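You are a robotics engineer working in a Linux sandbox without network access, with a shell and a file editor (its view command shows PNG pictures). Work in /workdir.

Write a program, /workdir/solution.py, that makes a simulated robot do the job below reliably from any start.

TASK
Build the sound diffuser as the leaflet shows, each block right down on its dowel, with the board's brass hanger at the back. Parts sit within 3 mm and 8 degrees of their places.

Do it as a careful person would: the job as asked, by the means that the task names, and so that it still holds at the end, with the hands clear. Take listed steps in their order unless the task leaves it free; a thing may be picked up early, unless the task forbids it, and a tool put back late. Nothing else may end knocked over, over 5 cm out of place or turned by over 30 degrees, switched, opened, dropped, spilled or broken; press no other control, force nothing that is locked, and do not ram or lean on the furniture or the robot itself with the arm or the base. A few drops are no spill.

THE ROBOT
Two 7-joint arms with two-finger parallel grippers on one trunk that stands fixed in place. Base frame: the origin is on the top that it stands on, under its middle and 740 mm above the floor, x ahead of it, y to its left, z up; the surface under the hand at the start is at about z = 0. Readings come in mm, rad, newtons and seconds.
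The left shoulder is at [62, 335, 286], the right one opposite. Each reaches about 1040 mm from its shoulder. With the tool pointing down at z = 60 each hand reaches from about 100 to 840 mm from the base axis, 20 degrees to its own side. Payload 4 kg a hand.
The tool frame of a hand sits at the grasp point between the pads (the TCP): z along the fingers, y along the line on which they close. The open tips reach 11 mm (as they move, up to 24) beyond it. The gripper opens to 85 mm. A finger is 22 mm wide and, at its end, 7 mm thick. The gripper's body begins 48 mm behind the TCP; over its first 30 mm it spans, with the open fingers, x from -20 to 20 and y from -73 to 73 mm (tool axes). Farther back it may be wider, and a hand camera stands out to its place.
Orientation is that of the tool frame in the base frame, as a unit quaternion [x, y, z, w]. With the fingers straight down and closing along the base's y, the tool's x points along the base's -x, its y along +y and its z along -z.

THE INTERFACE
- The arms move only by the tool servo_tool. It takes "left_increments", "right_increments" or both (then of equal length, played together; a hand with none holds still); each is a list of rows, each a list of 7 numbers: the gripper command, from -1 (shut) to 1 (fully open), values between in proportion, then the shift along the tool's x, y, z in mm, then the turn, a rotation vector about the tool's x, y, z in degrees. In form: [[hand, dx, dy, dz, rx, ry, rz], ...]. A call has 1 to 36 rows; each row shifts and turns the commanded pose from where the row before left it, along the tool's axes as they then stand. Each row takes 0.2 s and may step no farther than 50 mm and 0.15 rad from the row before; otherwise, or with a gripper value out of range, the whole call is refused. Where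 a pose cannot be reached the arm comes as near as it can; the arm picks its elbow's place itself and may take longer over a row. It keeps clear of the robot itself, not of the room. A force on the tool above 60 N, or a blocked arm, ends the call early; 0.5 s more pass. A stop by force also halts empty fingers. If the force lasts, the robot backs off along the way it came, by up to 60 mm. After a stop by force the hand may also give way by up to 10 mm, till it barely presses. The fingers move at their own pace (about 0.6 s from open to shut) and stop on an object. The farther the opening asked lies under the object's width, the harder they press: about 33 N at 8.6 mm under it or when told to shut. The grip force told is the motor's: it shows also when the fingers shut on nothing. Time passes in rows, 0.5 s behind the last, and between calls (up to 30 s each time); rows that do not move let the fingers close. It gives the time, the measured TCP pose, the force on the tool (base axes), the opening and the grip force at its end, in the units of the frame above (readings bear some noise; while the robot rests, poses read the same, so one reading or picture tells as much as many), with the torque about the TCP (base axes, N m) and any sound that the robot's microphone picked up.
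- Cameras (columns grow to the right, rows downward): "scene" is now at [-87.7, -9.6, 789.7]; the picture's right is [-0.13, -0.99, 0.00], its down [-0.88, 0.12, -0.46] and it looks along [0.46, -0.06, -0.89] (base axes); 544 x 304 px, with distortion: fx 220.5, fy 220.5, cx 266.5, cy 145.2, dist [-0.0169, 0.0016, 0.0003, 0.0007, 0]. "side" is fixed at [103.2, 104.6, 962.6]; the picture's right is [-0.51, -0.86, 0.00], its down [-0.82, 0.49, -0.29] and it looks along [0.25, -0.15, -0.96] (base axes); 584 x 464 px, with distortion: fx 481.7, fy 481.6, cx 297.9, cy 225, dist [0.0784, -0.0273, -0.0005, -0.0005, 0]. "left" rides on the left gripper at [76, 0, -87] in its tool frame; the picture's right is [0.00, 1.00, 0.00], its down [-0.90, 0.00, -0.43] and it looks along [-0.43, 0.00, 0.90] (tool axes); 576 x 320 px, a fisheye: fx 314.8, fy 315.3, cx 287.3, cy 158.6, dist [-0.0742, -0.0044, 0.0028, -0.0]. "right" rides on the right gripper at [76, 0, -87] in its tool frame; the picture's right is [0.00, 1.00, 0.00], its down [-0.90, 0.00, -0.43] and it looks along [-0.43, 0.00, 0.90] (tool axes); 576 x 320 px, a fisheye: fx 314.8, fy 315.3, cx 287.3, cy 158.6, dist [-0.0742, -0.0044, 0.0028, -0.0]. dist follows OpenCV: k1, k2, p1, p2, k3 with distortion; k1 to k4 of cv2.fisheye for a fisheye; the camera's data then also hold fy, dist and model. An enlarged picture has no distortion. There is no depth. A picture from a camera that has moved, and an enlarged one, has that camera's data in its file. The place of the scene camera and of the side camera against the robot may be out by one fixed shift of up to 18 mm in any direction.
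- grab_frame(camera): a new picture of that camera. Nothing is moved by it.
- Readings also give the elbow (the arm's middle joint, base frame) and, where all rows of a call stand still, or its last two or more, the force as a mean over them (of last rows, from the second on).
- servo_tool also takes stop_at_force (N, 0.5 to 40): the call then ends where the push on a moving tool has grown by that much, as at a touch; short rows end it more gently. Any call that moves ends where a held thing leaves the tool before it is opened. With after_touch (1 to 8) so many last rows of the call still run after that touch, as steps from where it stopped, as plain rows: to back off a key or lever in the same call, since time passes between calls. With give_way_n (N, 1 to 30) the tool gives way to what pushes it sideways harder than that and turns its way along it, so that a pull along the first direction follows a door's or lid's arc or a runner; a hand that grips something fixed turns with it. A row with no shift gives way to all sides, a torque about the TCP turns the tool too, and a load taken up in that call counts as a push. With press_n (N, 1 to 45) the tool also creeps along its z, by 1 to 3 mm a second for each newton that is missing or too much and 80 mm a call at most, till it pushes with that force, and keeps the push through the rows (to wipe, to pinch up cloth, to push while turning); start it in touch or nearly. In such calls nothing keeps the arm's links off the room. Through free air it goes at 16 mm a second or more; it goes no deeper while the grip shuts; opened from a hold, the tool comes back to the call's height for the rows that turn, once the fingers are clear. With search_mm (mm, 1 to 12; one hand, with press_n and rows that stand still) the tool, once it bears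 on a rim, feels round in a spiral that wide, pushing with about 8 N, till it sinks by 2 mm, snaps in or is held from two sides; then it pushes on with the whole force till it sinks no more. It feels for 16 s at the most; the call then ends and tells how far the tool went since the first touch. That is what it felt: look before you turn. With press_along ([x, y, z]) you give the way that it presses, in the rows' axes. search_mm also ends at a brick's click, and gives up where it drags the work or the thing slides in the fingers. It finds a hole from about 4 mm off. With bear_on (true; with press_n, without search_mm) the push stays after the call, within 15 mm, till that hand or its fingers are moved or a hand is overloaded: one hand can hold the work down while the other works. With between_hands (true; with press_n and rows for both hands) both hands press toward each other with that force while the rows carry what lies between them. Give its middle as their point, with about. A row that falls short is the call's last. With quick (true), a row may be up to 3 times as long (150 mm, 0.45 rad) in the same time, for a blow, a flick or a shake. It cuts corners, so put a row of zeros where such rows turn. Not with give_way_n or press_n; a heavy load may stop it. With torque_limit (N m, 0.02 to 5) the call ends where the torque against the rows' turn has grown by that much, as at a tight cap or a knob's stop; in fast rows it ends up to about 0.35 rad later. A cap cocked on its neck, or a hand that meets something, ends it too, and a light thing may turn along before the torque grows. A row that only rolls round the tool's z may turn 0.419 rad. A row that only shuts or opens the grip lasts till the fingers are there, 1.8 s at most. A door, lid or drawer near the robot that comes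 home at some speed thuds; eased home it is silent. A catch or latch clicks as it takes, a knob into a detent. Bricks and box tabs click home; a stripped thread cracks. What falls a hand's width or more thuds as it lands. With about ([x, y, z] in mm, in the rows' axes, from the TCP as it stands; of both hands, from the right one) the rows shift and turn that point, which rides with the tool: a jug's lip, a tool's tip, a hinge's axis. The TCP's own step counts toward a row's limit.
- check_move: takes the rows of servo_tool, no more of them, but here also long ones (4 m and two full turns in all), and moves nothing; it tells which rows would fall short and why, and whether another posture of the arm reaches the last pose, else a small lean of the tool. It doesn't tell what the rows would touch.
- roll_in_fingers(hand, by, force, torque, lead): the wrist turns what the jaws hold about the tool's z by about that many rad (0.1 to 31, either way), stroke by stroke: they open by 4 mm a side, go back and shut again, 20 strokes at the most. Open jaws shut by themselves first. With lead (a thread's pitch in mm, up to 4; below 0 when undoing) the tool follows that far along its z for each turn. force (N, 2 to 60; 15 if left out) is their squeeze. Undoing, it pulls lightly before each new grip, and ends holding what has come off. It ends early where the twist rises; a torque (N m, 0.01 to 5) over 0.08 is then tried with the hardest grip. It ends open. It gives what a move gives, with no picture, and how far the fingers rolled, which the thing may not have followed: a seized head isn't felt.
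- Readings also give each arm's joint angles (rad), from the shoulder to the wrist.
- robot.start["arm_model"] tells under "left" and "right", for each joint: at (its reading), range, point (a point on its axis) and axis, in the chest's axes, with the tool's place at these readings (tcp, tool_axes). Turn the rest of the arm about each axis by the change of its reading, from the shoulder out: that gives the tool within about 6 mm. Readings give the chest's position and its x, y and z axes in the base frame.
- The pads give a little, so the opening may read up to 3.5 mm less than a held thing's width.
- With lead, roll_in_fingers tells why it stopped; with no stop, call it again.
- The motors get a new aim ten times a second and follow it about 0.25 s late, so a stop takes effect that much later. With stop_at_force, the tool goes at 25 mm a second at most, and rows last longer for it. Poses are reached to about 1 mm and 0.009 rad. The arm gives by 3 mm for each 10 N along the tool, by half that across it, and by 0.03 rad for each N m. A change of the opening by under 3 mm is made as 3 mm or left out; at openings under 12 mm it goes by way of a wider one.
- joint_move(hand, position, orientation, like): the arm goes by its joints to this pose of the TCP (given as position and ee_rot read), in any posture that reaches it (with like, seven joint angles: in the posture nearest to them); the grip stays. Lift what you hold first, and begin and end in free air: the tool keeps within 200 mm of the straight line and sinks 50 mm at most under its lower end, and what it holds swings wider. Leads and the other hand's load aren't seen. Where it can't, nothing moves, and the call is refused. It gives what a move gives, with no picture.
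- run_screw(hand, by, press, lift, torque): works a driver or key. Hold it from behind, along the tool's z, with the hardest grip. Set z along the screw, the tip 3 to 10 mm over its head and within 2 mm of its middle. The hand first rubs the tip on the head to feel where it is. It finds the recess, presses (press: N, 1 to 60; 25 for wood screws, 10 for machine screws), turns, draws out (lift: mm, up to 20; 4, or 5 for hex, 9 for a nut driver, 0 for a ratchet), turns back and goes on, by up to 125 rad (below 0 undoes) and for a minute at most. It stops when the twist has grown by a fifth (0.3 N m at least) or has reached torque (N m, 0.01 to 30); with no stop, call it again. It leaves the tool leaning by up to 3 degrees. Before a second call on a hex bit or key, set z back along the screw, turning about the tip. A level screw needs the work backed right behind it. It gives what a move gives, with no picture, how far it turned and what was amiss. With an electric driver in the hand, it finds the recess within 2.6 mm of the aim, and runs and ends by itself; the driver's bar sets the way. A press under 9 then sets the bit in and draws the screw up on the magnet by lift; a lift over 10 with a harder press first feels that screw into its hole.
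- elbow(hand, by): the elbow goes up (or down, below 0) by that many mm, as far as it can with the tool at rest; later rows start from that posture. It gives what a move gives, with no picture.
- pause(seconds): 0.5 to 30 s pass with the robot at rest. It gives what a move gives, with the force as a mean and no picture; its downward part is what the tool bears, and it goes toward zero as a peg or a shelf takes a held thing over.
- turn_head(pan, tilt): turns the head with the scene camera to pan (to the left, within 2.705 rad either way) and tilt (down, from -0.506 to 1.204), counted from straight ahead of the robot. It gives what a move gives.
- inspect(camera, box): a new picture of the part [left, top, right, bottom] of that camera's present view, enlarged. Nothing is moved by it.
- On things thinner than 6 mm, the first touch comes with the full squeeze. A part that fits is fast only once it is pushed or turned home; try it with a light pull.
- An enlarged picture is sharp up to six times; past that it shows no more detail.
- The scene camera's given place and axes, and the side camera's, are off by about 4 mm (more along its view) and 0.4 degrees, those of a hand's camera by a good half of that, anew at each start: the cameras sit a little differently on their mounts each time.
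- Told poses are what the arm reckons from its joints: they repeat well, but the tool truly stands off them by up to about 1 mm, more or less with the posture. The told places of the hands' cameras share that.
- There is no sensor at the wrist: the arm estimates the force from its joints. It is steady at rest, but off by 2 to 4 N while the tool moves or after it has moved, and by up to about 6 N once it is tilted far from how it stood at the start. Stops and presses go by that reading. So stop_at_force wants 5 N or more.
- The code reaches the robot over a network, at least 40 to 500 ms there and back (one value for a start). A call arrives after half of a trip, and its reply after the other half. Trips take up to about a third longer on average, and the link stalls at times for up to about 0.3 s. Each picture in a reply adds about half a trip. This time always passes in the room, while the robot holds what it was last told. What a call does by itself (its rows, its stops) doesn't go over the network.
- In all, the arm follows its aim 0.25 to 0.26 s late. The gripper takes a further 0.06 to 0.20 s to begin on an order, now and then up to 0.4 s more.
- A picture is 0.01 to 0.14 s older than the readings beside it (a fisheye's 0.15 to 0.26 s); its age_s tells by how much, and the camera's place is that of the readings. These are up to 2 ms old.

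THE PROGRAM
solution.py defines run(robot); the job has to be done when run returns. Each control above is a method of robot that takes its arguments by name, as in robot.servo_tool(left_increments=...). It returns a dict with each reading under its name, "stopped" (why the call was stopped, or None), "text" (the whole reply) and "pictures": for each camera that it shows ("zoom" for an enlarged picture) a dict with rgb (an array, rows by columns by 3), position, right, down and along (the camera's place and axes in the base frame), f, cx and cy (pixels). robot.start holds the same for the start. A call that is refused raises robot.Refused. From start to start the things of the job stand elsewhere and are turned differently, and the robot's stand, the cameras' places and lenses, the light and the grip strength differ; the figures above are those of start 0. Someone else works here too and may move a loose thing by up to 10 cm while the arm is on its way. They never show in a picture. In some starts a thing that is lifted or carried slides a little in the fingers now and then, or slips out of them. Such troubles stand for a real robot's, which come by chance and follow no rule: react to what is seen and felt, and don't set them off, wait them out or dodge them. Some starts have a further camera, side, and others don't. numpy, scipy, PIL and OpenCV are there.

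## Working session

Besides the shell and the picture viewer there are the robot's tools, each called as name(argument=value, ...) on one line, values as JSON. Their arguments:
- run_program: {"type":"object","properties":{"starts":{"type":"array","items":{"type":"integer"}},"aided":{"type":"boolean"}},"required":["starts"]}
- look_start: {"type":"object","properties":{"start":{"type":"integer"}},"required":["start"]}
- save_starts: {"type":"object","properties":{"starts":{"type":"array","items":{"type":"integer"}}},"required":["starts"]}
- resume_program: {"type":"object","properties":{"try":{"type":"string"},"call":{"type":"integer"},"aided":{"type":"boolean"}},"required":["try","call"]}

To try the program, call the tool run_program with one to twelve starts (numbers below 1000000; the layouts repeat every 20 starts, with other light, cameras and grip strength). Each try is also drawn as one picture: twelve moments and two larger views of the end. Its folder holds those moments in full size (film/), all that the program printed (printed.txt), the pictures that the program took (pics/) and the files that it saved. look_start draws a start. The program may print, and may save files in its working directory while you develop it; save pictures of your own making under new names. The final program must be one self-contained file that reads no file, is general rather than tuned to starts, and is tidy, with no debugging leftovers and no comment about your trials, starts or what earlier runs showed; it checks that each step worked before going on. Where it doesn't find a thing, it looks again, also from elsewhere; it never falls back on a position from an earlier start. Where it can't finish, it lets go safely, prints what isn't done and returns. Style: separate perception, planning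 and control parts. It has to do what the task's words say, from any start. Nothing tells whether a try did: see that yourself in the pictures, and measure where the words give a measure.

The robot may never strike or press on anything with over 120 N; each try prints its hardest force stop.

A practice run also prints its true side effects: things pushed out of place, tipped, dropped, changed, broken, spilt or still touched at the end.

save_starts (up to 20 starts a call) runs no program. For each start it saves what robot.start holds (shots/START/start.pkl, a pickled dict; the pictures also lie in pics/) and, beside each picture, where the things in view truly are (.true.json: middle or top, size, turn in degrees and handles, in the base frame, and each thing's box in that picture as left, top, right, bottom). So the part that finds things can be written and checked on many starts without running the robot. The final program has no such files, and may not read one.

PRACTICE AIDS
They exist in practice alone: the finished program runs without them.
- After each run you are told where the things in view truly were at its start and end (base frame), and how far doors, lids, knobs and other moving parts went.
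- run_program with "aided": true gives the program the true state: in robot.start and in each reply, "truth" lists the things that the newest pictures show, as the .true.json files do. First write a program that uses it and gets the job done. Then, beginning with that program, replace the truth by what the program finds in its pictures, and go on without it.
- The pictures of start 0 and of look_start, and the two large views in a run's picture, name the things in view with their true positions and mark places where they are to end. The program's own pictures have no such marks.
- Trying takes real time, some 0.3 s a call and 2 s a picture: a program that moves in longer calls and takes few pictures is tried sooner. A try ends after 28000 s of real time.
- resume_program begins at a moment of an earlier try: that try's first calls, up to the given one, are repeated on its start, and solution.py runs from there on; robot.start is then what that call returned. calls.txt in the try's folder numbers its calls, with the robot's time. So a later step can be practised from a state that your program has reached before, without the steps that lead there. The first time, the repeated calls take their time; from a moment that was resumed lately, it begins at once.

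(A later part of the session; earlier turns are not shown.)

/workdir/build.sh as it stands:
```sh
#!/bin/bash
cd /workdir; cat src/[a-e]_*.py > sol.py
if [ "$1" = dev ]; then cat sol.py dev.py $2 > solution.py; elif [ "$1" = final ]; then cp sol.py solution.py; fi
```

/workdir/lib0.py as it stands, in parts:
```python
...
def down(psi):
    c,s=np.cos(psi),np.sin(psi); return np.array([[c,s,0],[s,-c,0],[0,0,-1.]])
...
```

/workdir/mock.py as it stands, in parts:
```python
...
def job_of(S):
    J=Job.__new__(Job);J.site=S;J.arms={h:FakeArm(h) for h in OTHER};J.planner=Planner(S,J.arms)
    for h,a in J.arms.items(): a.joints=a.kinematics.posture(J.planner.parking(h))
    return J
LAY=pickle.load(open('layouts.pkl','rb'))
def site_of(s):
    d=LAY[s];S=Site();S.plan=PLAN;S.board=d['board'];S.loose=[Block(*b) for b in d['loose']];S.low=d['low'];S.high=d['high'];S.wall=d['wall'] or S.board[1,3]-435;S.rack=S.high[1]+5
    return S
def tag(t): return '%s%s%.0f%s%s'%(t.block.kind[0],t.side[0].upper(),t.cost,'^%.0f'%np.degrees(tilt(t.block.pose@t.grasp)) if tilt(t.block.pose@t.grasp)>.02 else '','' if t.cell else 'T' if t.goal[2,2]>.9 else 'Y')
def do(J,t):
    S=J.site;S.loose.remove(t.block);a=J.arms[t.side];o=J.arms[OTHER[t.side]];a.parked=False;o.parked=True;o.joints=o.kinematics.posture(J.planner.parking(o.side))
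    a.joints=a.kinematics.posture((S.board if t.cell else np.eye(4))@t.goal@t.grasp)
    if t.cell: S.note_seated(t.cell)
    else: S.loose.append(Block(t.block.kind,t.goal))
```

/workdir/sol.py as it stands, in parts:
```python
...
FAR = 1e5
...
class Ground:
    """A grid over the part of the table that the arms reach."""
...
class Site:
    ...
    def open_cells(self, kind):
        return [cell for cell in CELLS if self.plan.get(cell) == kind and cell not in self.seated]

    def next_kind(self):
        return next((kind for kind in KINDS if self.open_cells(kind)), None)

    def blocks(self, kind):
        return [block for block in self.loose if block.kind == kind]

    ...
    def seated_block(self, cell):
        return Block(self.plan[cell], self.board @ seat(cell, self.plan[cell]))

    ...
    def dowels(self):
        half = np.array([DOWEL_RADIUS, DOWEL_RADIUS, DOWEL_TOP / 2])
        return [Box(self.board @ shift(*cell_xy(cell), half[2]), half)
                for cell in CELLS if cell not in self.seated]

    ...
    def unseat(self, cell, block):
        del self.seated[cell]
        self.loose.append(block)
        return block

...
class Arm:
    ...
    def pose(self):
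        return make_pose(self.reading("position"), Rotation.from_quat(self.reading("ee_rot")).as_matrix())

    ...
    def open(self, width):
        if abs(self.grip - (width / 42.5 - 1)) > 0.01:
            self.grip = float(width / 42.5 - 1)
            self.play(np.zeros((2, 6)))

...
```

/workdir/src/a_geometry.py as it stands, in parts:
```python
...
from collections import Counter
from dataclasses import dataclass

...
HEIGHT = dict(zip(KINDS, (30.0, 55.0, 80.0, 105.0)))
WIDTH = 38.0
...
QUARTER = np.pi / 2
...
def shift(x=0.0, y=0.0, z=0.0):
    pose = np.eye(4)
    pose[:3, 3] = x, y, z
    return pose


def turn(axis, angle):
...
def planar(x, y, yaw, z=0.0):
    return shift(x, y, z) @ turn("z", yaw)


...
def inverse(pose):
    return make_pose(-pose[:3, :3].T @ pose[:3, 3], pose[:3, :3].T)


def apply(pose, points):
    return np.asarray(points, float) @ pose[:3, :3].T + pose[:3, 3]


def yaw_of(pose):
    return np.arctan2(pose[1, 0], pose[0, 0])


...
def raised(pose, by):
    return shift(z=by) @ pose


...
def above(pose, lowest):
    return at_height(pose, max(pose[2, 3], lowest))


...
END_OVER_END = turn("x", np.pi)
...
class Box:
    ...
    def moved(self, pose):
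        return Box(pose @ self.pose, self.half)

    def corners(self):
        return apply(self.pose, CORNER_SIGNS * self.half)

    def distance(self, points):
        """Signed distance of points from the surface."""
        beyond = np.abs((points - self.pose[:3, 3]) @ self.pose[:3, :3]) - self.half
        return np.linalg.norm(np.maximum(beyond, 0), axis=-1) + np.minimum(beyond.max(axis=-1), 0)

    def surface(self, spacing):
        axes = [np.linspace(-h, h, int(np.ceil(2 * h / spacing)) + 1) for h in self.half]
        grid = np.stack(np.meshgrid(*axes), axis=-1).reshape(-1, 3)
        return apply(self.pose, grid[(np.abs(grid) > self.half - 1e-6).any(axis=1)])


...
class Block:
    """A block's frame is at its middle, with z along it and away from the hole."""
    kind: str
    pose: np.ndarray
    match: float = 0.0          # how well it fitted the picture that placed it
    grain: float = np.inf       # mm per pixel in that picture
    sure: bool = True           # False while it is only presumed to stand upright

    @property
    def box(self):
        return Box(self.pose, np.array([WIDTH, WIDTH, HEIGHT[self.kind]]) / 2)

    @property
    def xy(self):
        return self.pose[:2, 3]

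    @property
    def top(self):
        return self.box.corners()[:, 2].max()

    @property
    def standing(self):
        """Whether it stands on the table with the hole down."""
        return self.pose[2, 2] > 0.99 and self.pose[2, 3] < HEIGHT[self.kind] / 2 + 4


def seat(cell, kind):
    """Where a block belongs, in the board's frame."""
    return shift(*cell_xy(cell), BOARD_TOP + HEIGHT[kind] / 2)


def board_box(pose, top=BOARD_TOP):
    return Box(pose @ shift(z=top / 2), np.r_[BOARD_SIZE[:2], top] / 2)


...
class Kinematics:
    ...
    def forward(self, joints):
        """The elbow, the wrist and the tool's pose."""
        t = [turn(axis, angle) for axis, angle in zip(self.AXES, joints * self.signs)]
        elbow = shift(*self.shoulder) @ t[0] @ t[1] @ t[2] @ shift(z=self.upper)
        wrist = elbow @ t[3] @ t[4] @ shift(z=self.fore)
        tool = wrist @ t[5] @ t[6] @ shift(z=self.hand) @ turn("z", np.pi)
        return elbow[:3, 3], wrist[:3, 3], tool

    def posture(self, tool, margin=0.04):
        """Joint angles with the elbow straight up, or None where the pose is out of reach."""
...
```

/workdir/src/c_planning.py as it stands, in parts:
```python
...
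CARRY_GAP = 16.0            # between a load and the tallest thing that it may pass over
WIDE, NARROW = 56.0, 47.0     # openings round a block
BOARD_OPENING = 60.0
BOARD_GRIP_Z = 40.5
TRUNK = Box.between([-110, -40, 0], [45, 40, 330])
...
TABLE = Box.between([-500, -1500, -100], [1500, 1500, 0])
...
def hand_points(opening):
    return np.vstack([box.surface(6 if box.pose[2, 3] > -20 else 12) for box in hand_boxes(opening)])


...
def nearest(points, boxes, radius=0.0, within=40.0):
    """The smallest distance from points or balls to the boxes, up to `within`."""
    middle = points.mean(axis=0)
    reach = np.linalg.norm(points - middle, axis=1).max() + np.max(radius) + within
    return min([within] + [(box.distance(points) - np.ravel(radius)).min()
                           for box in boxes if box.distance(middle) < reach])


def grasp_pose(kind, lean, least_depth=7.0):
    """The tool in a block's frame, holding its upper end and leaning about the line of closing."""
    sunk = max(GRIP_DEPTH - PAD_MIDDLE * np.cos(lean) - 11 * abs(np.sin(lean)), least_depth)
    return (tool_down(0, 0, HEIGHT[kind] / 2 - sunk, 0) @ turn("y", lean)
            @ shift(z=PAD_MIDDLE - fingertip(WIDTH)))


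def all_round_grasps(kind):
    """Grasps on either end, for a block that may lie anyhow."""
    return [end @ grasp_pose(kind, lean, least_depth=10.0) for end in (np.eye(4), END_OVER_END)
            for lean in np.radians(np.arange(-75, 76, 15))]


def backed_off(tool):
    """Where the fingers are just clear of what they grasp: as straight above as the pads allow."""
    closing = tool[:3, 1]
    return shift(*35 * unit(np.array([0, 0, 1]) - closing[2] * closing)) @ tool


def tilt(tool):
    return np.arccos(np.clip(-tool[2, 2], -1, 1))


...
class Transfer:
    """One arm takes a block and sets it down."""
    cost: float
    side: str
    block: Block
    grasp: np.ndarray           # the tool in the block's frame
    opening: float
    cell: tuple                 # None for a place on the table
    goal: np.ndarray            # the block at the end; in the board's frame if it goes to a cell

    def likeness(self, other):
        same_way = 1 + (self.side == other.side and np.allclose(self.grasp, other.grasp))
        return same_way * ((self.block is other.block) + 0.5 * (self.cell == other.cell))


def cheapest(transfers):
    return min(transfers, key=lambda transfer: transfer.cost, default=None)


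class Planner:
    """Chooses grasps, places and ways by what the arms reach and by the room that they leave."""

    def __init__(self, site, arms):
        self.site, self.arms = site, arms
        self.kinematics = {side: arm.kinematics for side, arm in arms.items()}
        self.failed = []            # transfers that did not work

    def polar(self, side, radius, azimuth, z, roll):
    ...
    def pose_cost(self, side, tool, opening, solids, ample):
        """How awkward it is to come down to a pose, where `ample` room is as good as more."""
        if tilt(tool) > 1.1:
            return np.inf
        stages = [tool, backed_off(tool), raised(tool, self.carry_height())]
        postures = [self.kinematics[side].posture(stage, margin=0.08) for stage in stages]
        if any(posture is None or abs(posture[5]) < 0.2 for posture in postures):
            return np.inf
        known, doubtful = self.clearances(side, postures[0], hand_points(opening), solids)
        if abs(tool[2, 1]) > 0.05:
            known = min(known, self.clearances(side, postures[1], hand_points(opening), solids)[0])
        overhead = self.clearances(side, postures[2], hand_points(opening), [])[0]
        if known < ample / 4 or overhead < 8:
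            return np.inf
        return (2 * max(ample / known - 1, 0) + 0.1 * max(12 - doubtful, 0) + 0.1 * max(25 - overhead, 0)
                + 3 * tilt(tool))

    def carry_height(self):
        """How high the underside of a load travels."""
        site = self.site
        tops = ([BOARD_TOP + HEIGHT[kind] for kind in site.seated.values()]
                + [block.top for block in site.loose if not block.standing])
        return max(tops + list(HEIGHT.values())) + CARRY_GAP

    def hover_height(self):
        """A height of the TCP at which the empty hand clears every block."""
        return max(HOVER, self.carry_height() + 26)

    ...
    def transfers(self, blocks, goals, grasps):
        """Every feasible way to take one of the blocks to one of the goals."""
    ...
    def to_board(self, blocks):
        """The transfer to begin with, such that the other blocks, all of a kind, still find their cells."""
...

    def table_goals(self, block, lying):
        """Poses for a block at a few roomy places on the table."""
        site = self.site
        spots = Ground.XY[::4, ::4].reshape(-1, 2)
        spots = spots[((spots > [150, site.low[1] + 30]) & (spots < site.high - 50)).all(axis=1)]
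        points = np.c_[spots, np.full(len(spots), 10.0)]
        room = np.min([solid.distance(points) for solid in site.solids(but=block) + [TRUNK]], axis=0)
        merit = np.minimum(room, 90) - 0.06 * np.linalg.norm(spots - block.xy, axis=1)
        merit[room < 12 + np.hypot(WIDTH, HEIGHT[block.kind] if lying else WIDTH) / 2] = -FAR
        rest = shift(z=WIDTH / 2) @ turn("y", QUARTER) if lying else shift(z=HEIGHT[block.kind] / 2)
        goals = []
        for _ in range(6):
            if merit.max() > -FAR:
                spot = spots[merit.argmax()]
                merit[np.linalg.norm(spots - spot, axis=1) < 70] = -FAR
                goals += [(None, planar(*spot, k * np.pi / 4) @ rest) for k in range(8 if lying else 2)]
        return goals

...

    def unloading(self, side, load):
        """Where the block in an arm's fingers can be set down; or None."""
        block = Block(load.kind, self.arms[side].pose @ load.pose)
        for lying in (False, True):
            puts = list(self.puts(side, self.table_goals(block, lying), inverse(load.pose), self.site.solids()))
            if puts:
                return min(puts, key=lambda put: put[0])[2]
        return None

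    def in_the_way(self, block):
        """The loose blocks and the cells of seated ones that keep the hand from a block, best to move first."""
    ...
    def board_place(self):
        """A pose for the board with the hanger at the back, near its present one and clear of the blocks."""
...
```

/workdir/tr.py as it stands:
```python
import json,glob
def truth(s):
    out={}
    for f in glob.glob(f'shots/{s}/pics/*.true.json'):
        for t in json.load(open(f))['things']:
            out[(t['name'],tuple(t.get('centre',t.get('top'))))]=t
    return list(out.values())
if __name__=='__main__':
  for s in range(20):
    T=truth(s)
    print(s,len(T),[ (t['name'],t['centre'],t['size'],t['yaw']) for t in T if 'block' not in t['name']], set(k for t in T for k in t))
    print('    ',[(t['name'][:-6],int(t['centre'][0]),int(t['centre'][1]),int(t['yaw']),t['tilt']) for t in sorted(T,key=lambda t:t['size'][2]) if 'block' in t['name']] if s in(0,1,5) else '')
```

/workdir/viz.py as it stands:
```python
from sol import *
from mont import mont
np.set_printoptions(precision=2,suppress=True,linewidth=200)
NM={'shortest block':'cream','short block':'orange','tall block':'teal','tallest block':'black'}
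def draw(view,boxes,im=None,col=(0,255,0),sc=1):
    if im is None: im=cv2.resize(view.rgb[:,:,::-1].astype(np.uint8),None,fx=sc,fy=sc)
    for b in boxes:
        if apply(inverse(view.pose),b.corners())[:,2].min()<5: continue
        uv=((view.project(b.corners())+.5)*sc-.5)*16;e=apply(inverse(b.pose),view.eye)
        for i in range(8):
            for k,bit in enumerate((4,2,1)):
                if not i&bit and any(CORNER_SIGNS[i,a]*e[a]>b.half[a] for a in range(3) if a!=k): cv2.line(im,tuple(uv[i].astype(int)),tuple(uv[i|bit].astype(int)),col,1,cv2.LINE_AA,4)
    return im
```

```bash
cd /workdir && python - <<'E'
p='src/a_geometry.py';s=open(p).read()
s=s.replace('''    @property
    def standing(self):
        """Whether it stands on the table with the hole down."""
        return self.pose[2, 2] > 0.99 and self.pose[2, 3] < HEIGHT[self.kind] / 2 + 4
''','''    @property
    def flat(self):
        """Whether it rests on the table with a whole face."""
        return np.sort(self.box.corners()[:, 2])[3] < 4

    @property
    def standing(self):
        """Whether it stands on the table with the hole down."""
        return self.pose[2, 2] > 0.99 and self.flat
''')
open(p,'w').write(s)
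p='src/c_planning.py';s=open(p).read()
a=s.index('def all_round_grasps');b=s.index('def backed_off')
s=s[:a]+'''def all_round_grasps(kind):
    """Grasps at either end and in the middle, for a block that may lie anyhow."""
    grasps = []
    for lean in np.radians(np.arange(-90, 91, 15)):
        grasp = shift(-9 * np.sin(lean)) @ grasp_pose(kind, lean, least_depth=10.0)
        grasps.append(grasp)
        if HEIGHT[kind] > 2 * WIDTH and abs(lean) > 0.7:
            grasps.append(raised(grasp, 15 - HEIGHT[kind] / 2))
    return grasps + [END_OVER_END @ grasp for grasp in grasps]


'''+s[b:]
s=s.replace('''        if known < ample / 4 or overhead < 8:
            return np.inf
        return (2 * max(ample / known - 1, 0) + 0.1 * max(12 - doubtful, 0) + 0.1 * max(25 - overhead, 0)
                + 3 * tilt(tool))''','''        if known < ample / 4 or doubtful < -40 or overhead < 8:
            return np.inf
        return (2 * max(ample / known - 1, 0) + 0.1 * max(12 - doubtful, 0) + (min(doubtful, 0) / 10) ** 2
                + 0.1 * max(25 - overhead, 0) + 3 * tilt(tool))''')
a=s.index('    def table_goals');b=s.index('    def unloading')
s=s[:a]+'''    def table_goals(self, block, lying, away_from=()):
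        """Poses for a block at a few roomy places on the table."""
        site = self.site
        spots = Ground.XY[::4, ::4].reshape(-1, 2)
        spots = spots[((spots > [130, site.low[1] + 30]) & (spots < site.high - 50)).all(axis=1)]
        points = np.c_[spots, np.full(len(spots), 10.0)]
        feet = [Box(shift(*k.shoulder[:2]), np.full(3, 60.0)) for k in self.kinematics.values()]
        room = np.min([solid.distance(points) for solid in site.solids(but=block) + feet + [TRUNK]], axis=0)
        merit = np.minimum(room, 80) - 0.05 * np.linalg.norm(spots - block.xy, axis=1)
        merit[room < 12 + np.hypot(WIDTH, HEIGHT[block.kind] if lying else WIDTH) / 2] = -FAR
        for other in away_from:
            merit[np.linalg.norm(spots - other.xy, axis=1) < 110] = -FAR
        rest = shift(z=WIDTH / 2) @ turn("y", QUARTER) if lying else shift(z=HEIGHT[block.kind] / 2)
        goals = []
        for _ in range(7):
            if merit.max() > -FAR:
                spot = spots[merit.argmax()]
                merit[np.linalg.norm(spots - spot, axis=1) < 70] = -FAR
                goals += [(None, planar(*spot, k * np.pi / 4) @ rest) for k in range(8 if lying else 2)]
        return goals

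    def to_table(self, block, lying=False, away_from=()):
        goals = self.table_goals(block, lying, away_from)
        return cheapest(self.transfers([block], goals, all_round_grasps(block.kind)))

    def to_handy_place(self, block, lying):
        """Sets a block down where the next transfer, which stands it up or seats it, is easy."""
        site, kind = self.site, block.kind
        firsts = {}
        for option in self.transfers([block], self.table_goals(block, lying), all_round_grasps(kind)):
            key = np.round(np.r_[option.goal[:3, 3], 9 * option.goal[:3, 2], np.abs(9 * option.goal[0, :3]).sum()])
            firsts.setdefault(tuple(key), []).append(option)
        firsts = {Block(kind, first.goal): first for first in map(cheapest, firsts.values())}
        site.loose.remove(block)
        if lying:
            seconds = self.transfers(list(firsts), self.table_goals(block, False), righting_grasps(kind))
        else:
            grasps = [grasp_pose(kind, lean) for lean in np.radians([0, -20, 20])]
            seconds = self.transfers(list(firsts), [(c, seat(c, kind)) for c in site.open_cells(kind)], grasps)
        site.loose.append(block)
        best = min(seconds, key=lambda second: second.cost + firsts[second.block].cost, default=None)
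        return best and replace(firsts[best.block], cost=max(firsts[best.block].cost, best.cost) + 2)

    def ways_on(self, block):
        """Yields transfers that take a block a step nearer to its place, the longest step first."""
        if block.kind == self.site.next_kind():
            yield self.to_board([block])
            yield self.to_handy_place(block, lying=False)
        if not block.standing:
            yield self.to_table(block)
            yield self.to_handy_place(block, lying=True)
        if not block.flat or block.pose[2, 2] < -0.5:
            yield self.to_table(block, lying=True)

    def clearings(self, block):
        """Yields transfers that take away what keeps the hand from a block."""
        site = self.site
        for other in self.in_the_way(block):
            cell = other if other in site.seated else None
            if cell:
                other = site.unseat(cell, site.seated_block(cell))
            transfer = (self.to_table(other, False, site.blocks(block.kind)) or self.to_table(other, False, [block])
                        or (None if other.pose[2, 2] > 0.9 else self.to_table(other, True, [block])))
            if cell:
                site.loose.remove(other)
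                site.seated[cell] = other.kind
            yield transfer and replace(transfer, source=cell, cost=transfer.cost + 6 * bool(cell))

    def next_transfer(self):
        """Blocks that rest on other things come first, then the kind that is due."""
        site = self.site
        propped = sorted((block for block in site.loose if not block.flat), key=lambda block: -block.pose[2, 3])
        on_board = [block for block in propped if board_box(site.board, 400).distance(block.pose[:3, 3]) < 0]
        due = sorted(site.blocks(site.next_kind()), key=lambda block: -block.pose[2, 2])
        standing = [block for block in due if block.standing]
        urgent = itertools.chain(*map(self.ways_on, propped), *map(self.clearings, on_board))
        regular = itertools.chain(map(self.to_board, [standing] if standing else []),
                                  *map(self.ways_on, due), *map(self.clearings, due))
        return first_easy(urgent) or first_easy(regular)

'''+s[b:]
s=s.replace('''class Planner:''','''def first_easy(transfers):
    """The first transfer that is not too awkward, else the least awkward one."""
    awkward = []
    for transfer in filter(None, transfers):
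        if transfer.cost < AWKWARD:
            return transfer
        awkward.append(transfer)
    return cheapest(awkward)


class Planner:''')
s=s.replace('''def backed_off''','''def righting_grasps(kind):
    return [grasp for grasp in all_round_grasps(kind) if 0.5 < tilt(grasp) < 1.1]


def backed_off''')
s=s.replace("BOARD_OPENING = 60.0","AWKWARD = 14.0              # a transfer that costs more is worth a detour\nBOARD_OPENING = 60.0")
s=s.replace("""if it goes to a cell
""","""if it goes to a cell
    source: tuple = None        # the cell that it is taken from, if any
""")
s=s.replace('''    def hover_height(self):''','''    def carry_level(self, side, start, end, load):
        """The lowest height for a load's underside at which it swings clear from start to end."""
        kinematics, top = self.kinematics[side], self.carry_height()
        points = np.vstack([hand_points(WIDTH)[::2], Box(load.pose, load.half).surface(10)])
        solids = [Box(box.pose, box.half + [12, 12, 0]) for box in self.site.solids() + self.site.dowels()]
        for level in np.arange(CARRY_GAP, top, 6.0):
            a, b = (kinematics.posture(lifted(pose, load, level)) for pose in (start, end))
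            if a is not None and b is not None:
                tools = [kinematics.forward(joints)[2] for joints in np.linspace(b, a, 20)]
                if all(nearest(apply(tool, points), solids + [TABLE]) > CARRY_GAP - 3 for tool in tools):
                    return level
        return top

    def hover_height(self):''')
s=s.replace('''def tilt(tool):''','''def lifted(tool, load, level):
    """The tool, raised till the underside of its load is at that level or above."""
    return raised(tool, max(level - load.moved(tool).corners()[:, 2].min(), 0))


def tilt(tool):''')
open(p,'w').write(s)
p='src/a_geometry.py';s=open(p).read()
s=s.replace('from dataclasses import dataclass','from dataclasses import dataclass, replace');open(p,'w').write(s)
s=open('mock.py').read()
s=s.replace("S=J.site;S.loose.remove(t.block);","S=J.site\n    if t.source: S.unseat(t.source,t.block)\n    S.loose.remove(t.block);")
open('mock.py','w').write(s)
E
./build.sh; cat > t_plan.py <<'E'
from mock import *
states=[]
for s in sorted(LAY):
    S=site_of(s);J=job_of(S);P=J.planner;t0=time.time();out=[]
    if abs(yaw_of(S.board))>.2: S.board=P.board_place()
    while S.next_kind() and len(out)<30:
        t=P.next_transfer()
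        if t is None: out.append('NONE');break
        load=Block(t.block.kind,inverse(t.grasp)).box;a=t.block.pose@t.grasp;b=(S.board if t.cell else np.eye(4))@t.goal@t.grasp
        S.loose.remove(t.block);lv=P.carry_level(t.side,a,b,load);S.unseen=None;states.append((s,copy.deepcopy(S),t.side,t.block.kind,a,b,load,lv,P.carry_height()));S.loose.append(t.block)
        out.append(tag(t)+'/%d'%lv);do(J,t)
    print(s,'t%.0f'%(time.time()-t0),*out[:len(out)-int(sys.argv[1])],flush=True)
pickle.dump(states,open('states.pkl','wb'))
E
python t_plan.py 8
```

```text
0 t22 cL3/46 cL2^10/70 cL3^10/70 cL4^30/70 cL10^30/121 oL0/94 oL1/94 oL2^10/88 oL2^10/94 oR4^10/88 tR0/94 tR0/112
1 t24 cR3/64 cR0/46 cR2^10/94 cR3^20/70 cR4^30/88 oR0/64 oR1/112 oR2^10/94 oR1/94 oR6^10/118 tR0/64 tR0/118
2 t27 cL4/70 cL3/88 cR6^20/76 cR5^15T/76 cR1/70 oR4^30T/40 cR8^45T/40 cR2/94 oR0/64 oR1/118 oR1/118 oR3^20/94 oR4/118 tR0/94 tR1/118
3 t16 cL3/70 cL2^10/70 cL2/94 cL3^20/64 cR5^20/76 oR0/64 oR0/88 oR0/94 oR1/118 oR2^10/118 tR0/118 tR1/118
4 t25 cR7^10/46 cR3^20/76 cR4^30/70 cL9^30/88 oR10^60T/16 cR4^20/112 oR0/70 oR3^20/88 oR4/94 oR1/94 oR6/94 tR0/118 tR1/64
7 t19 cR3/46 cR1/64 cR4^30/70 cR5^40/76 cR8^20/94 oR0/94 oR1/64 oR2^10/94 oR2^10/94 oR2/88 tR0/88 tR1/112
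8 t44 cR3/94 cR1/70 cL4^10/94 oL0T/40 cL2^10/70 tR2T/16 oR2^15T/46 cR5^30/112 oR1/64 oR0/88 oR2/118 oR3^20/94 oR5^30/118 tR0/118 tR0/118
9 t25 cR3/94 cR1/64 cR4^30/70 cR4^30/76 cR7^30/100 oR0/94 oR1/118 oR1^10/94 oR4^20/94 oR1/118 tR0/88 tR0/118
10 t16 cR3/70 cR4^30/70 cR4/70 cR4^30/82 cR5^40/64 oR1/94 oR0/94 oR1/118 oL3/88 oL6/94 tR3/118 tR1/118
11 t15 cR3/70 cR2^10/94 cL3/64 cL4^20/64 cL6^20/94 oL0/88 oR3/118 oR3/94 oR5^10/94 oR1^10/94 tR0/88 tR0/94
13 t21 cL3/46 cL1/94 cL4^30/94 cL8^20/100 cL4/94 oL0/64 oL1/118 oL1^10/94 oL3^10/94 oR3/118 tR0/94 tR0/112
14 t19 cL3/46 cL2^10/70 cL2/94 cL5^30/94 cR6^30/76 oR0/94 oR0/88 oR1/94 oR1/94 oL4^10/94 tL0/88 tL1/112
15 t19 cR3/46 cR3^10/70 cR4^30/52 cR5^30/76 cR6^20/70 oR0/94 oR1/64 oR2^10/94 oR7^10/94 oR7^20/94 tR0/88 tR0/88
16 t27 cL3/70 cL2/94 cL3^20/70 cR6^30/76 cR14^45T/121 cR1/76 oR0/64 oR0/88 oR0/94 oR2/94 oR2^10/118 tR0/88 tR0/118
17 t110 cR3/70 cR3^20/64 cR5^20/46 cR3^30/64 tR0T/16 tR0T/16 tR0T/16 tR0T/16 tR0T/16 tR0T/16 tR0T/16 tR0T/16 tR0T/16 tR0T/16 tR0T/16 tR0T/16 tR0T/16 tR0T/16 tR0T/16 tR0T/16 tR0T/16 tR0T/16
18 t18 cL3/46 cL1/94 cL1^10/70 cL3^20/94 cR6^30/76 oR0/64 oR0/118 oR1/94 oR1/118 oR7^10/94 tR1/118 tR0/64
Still running in the background as job /tmp/bash_jobs.1000/9e0ffe3f143a (pid 3524).
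```

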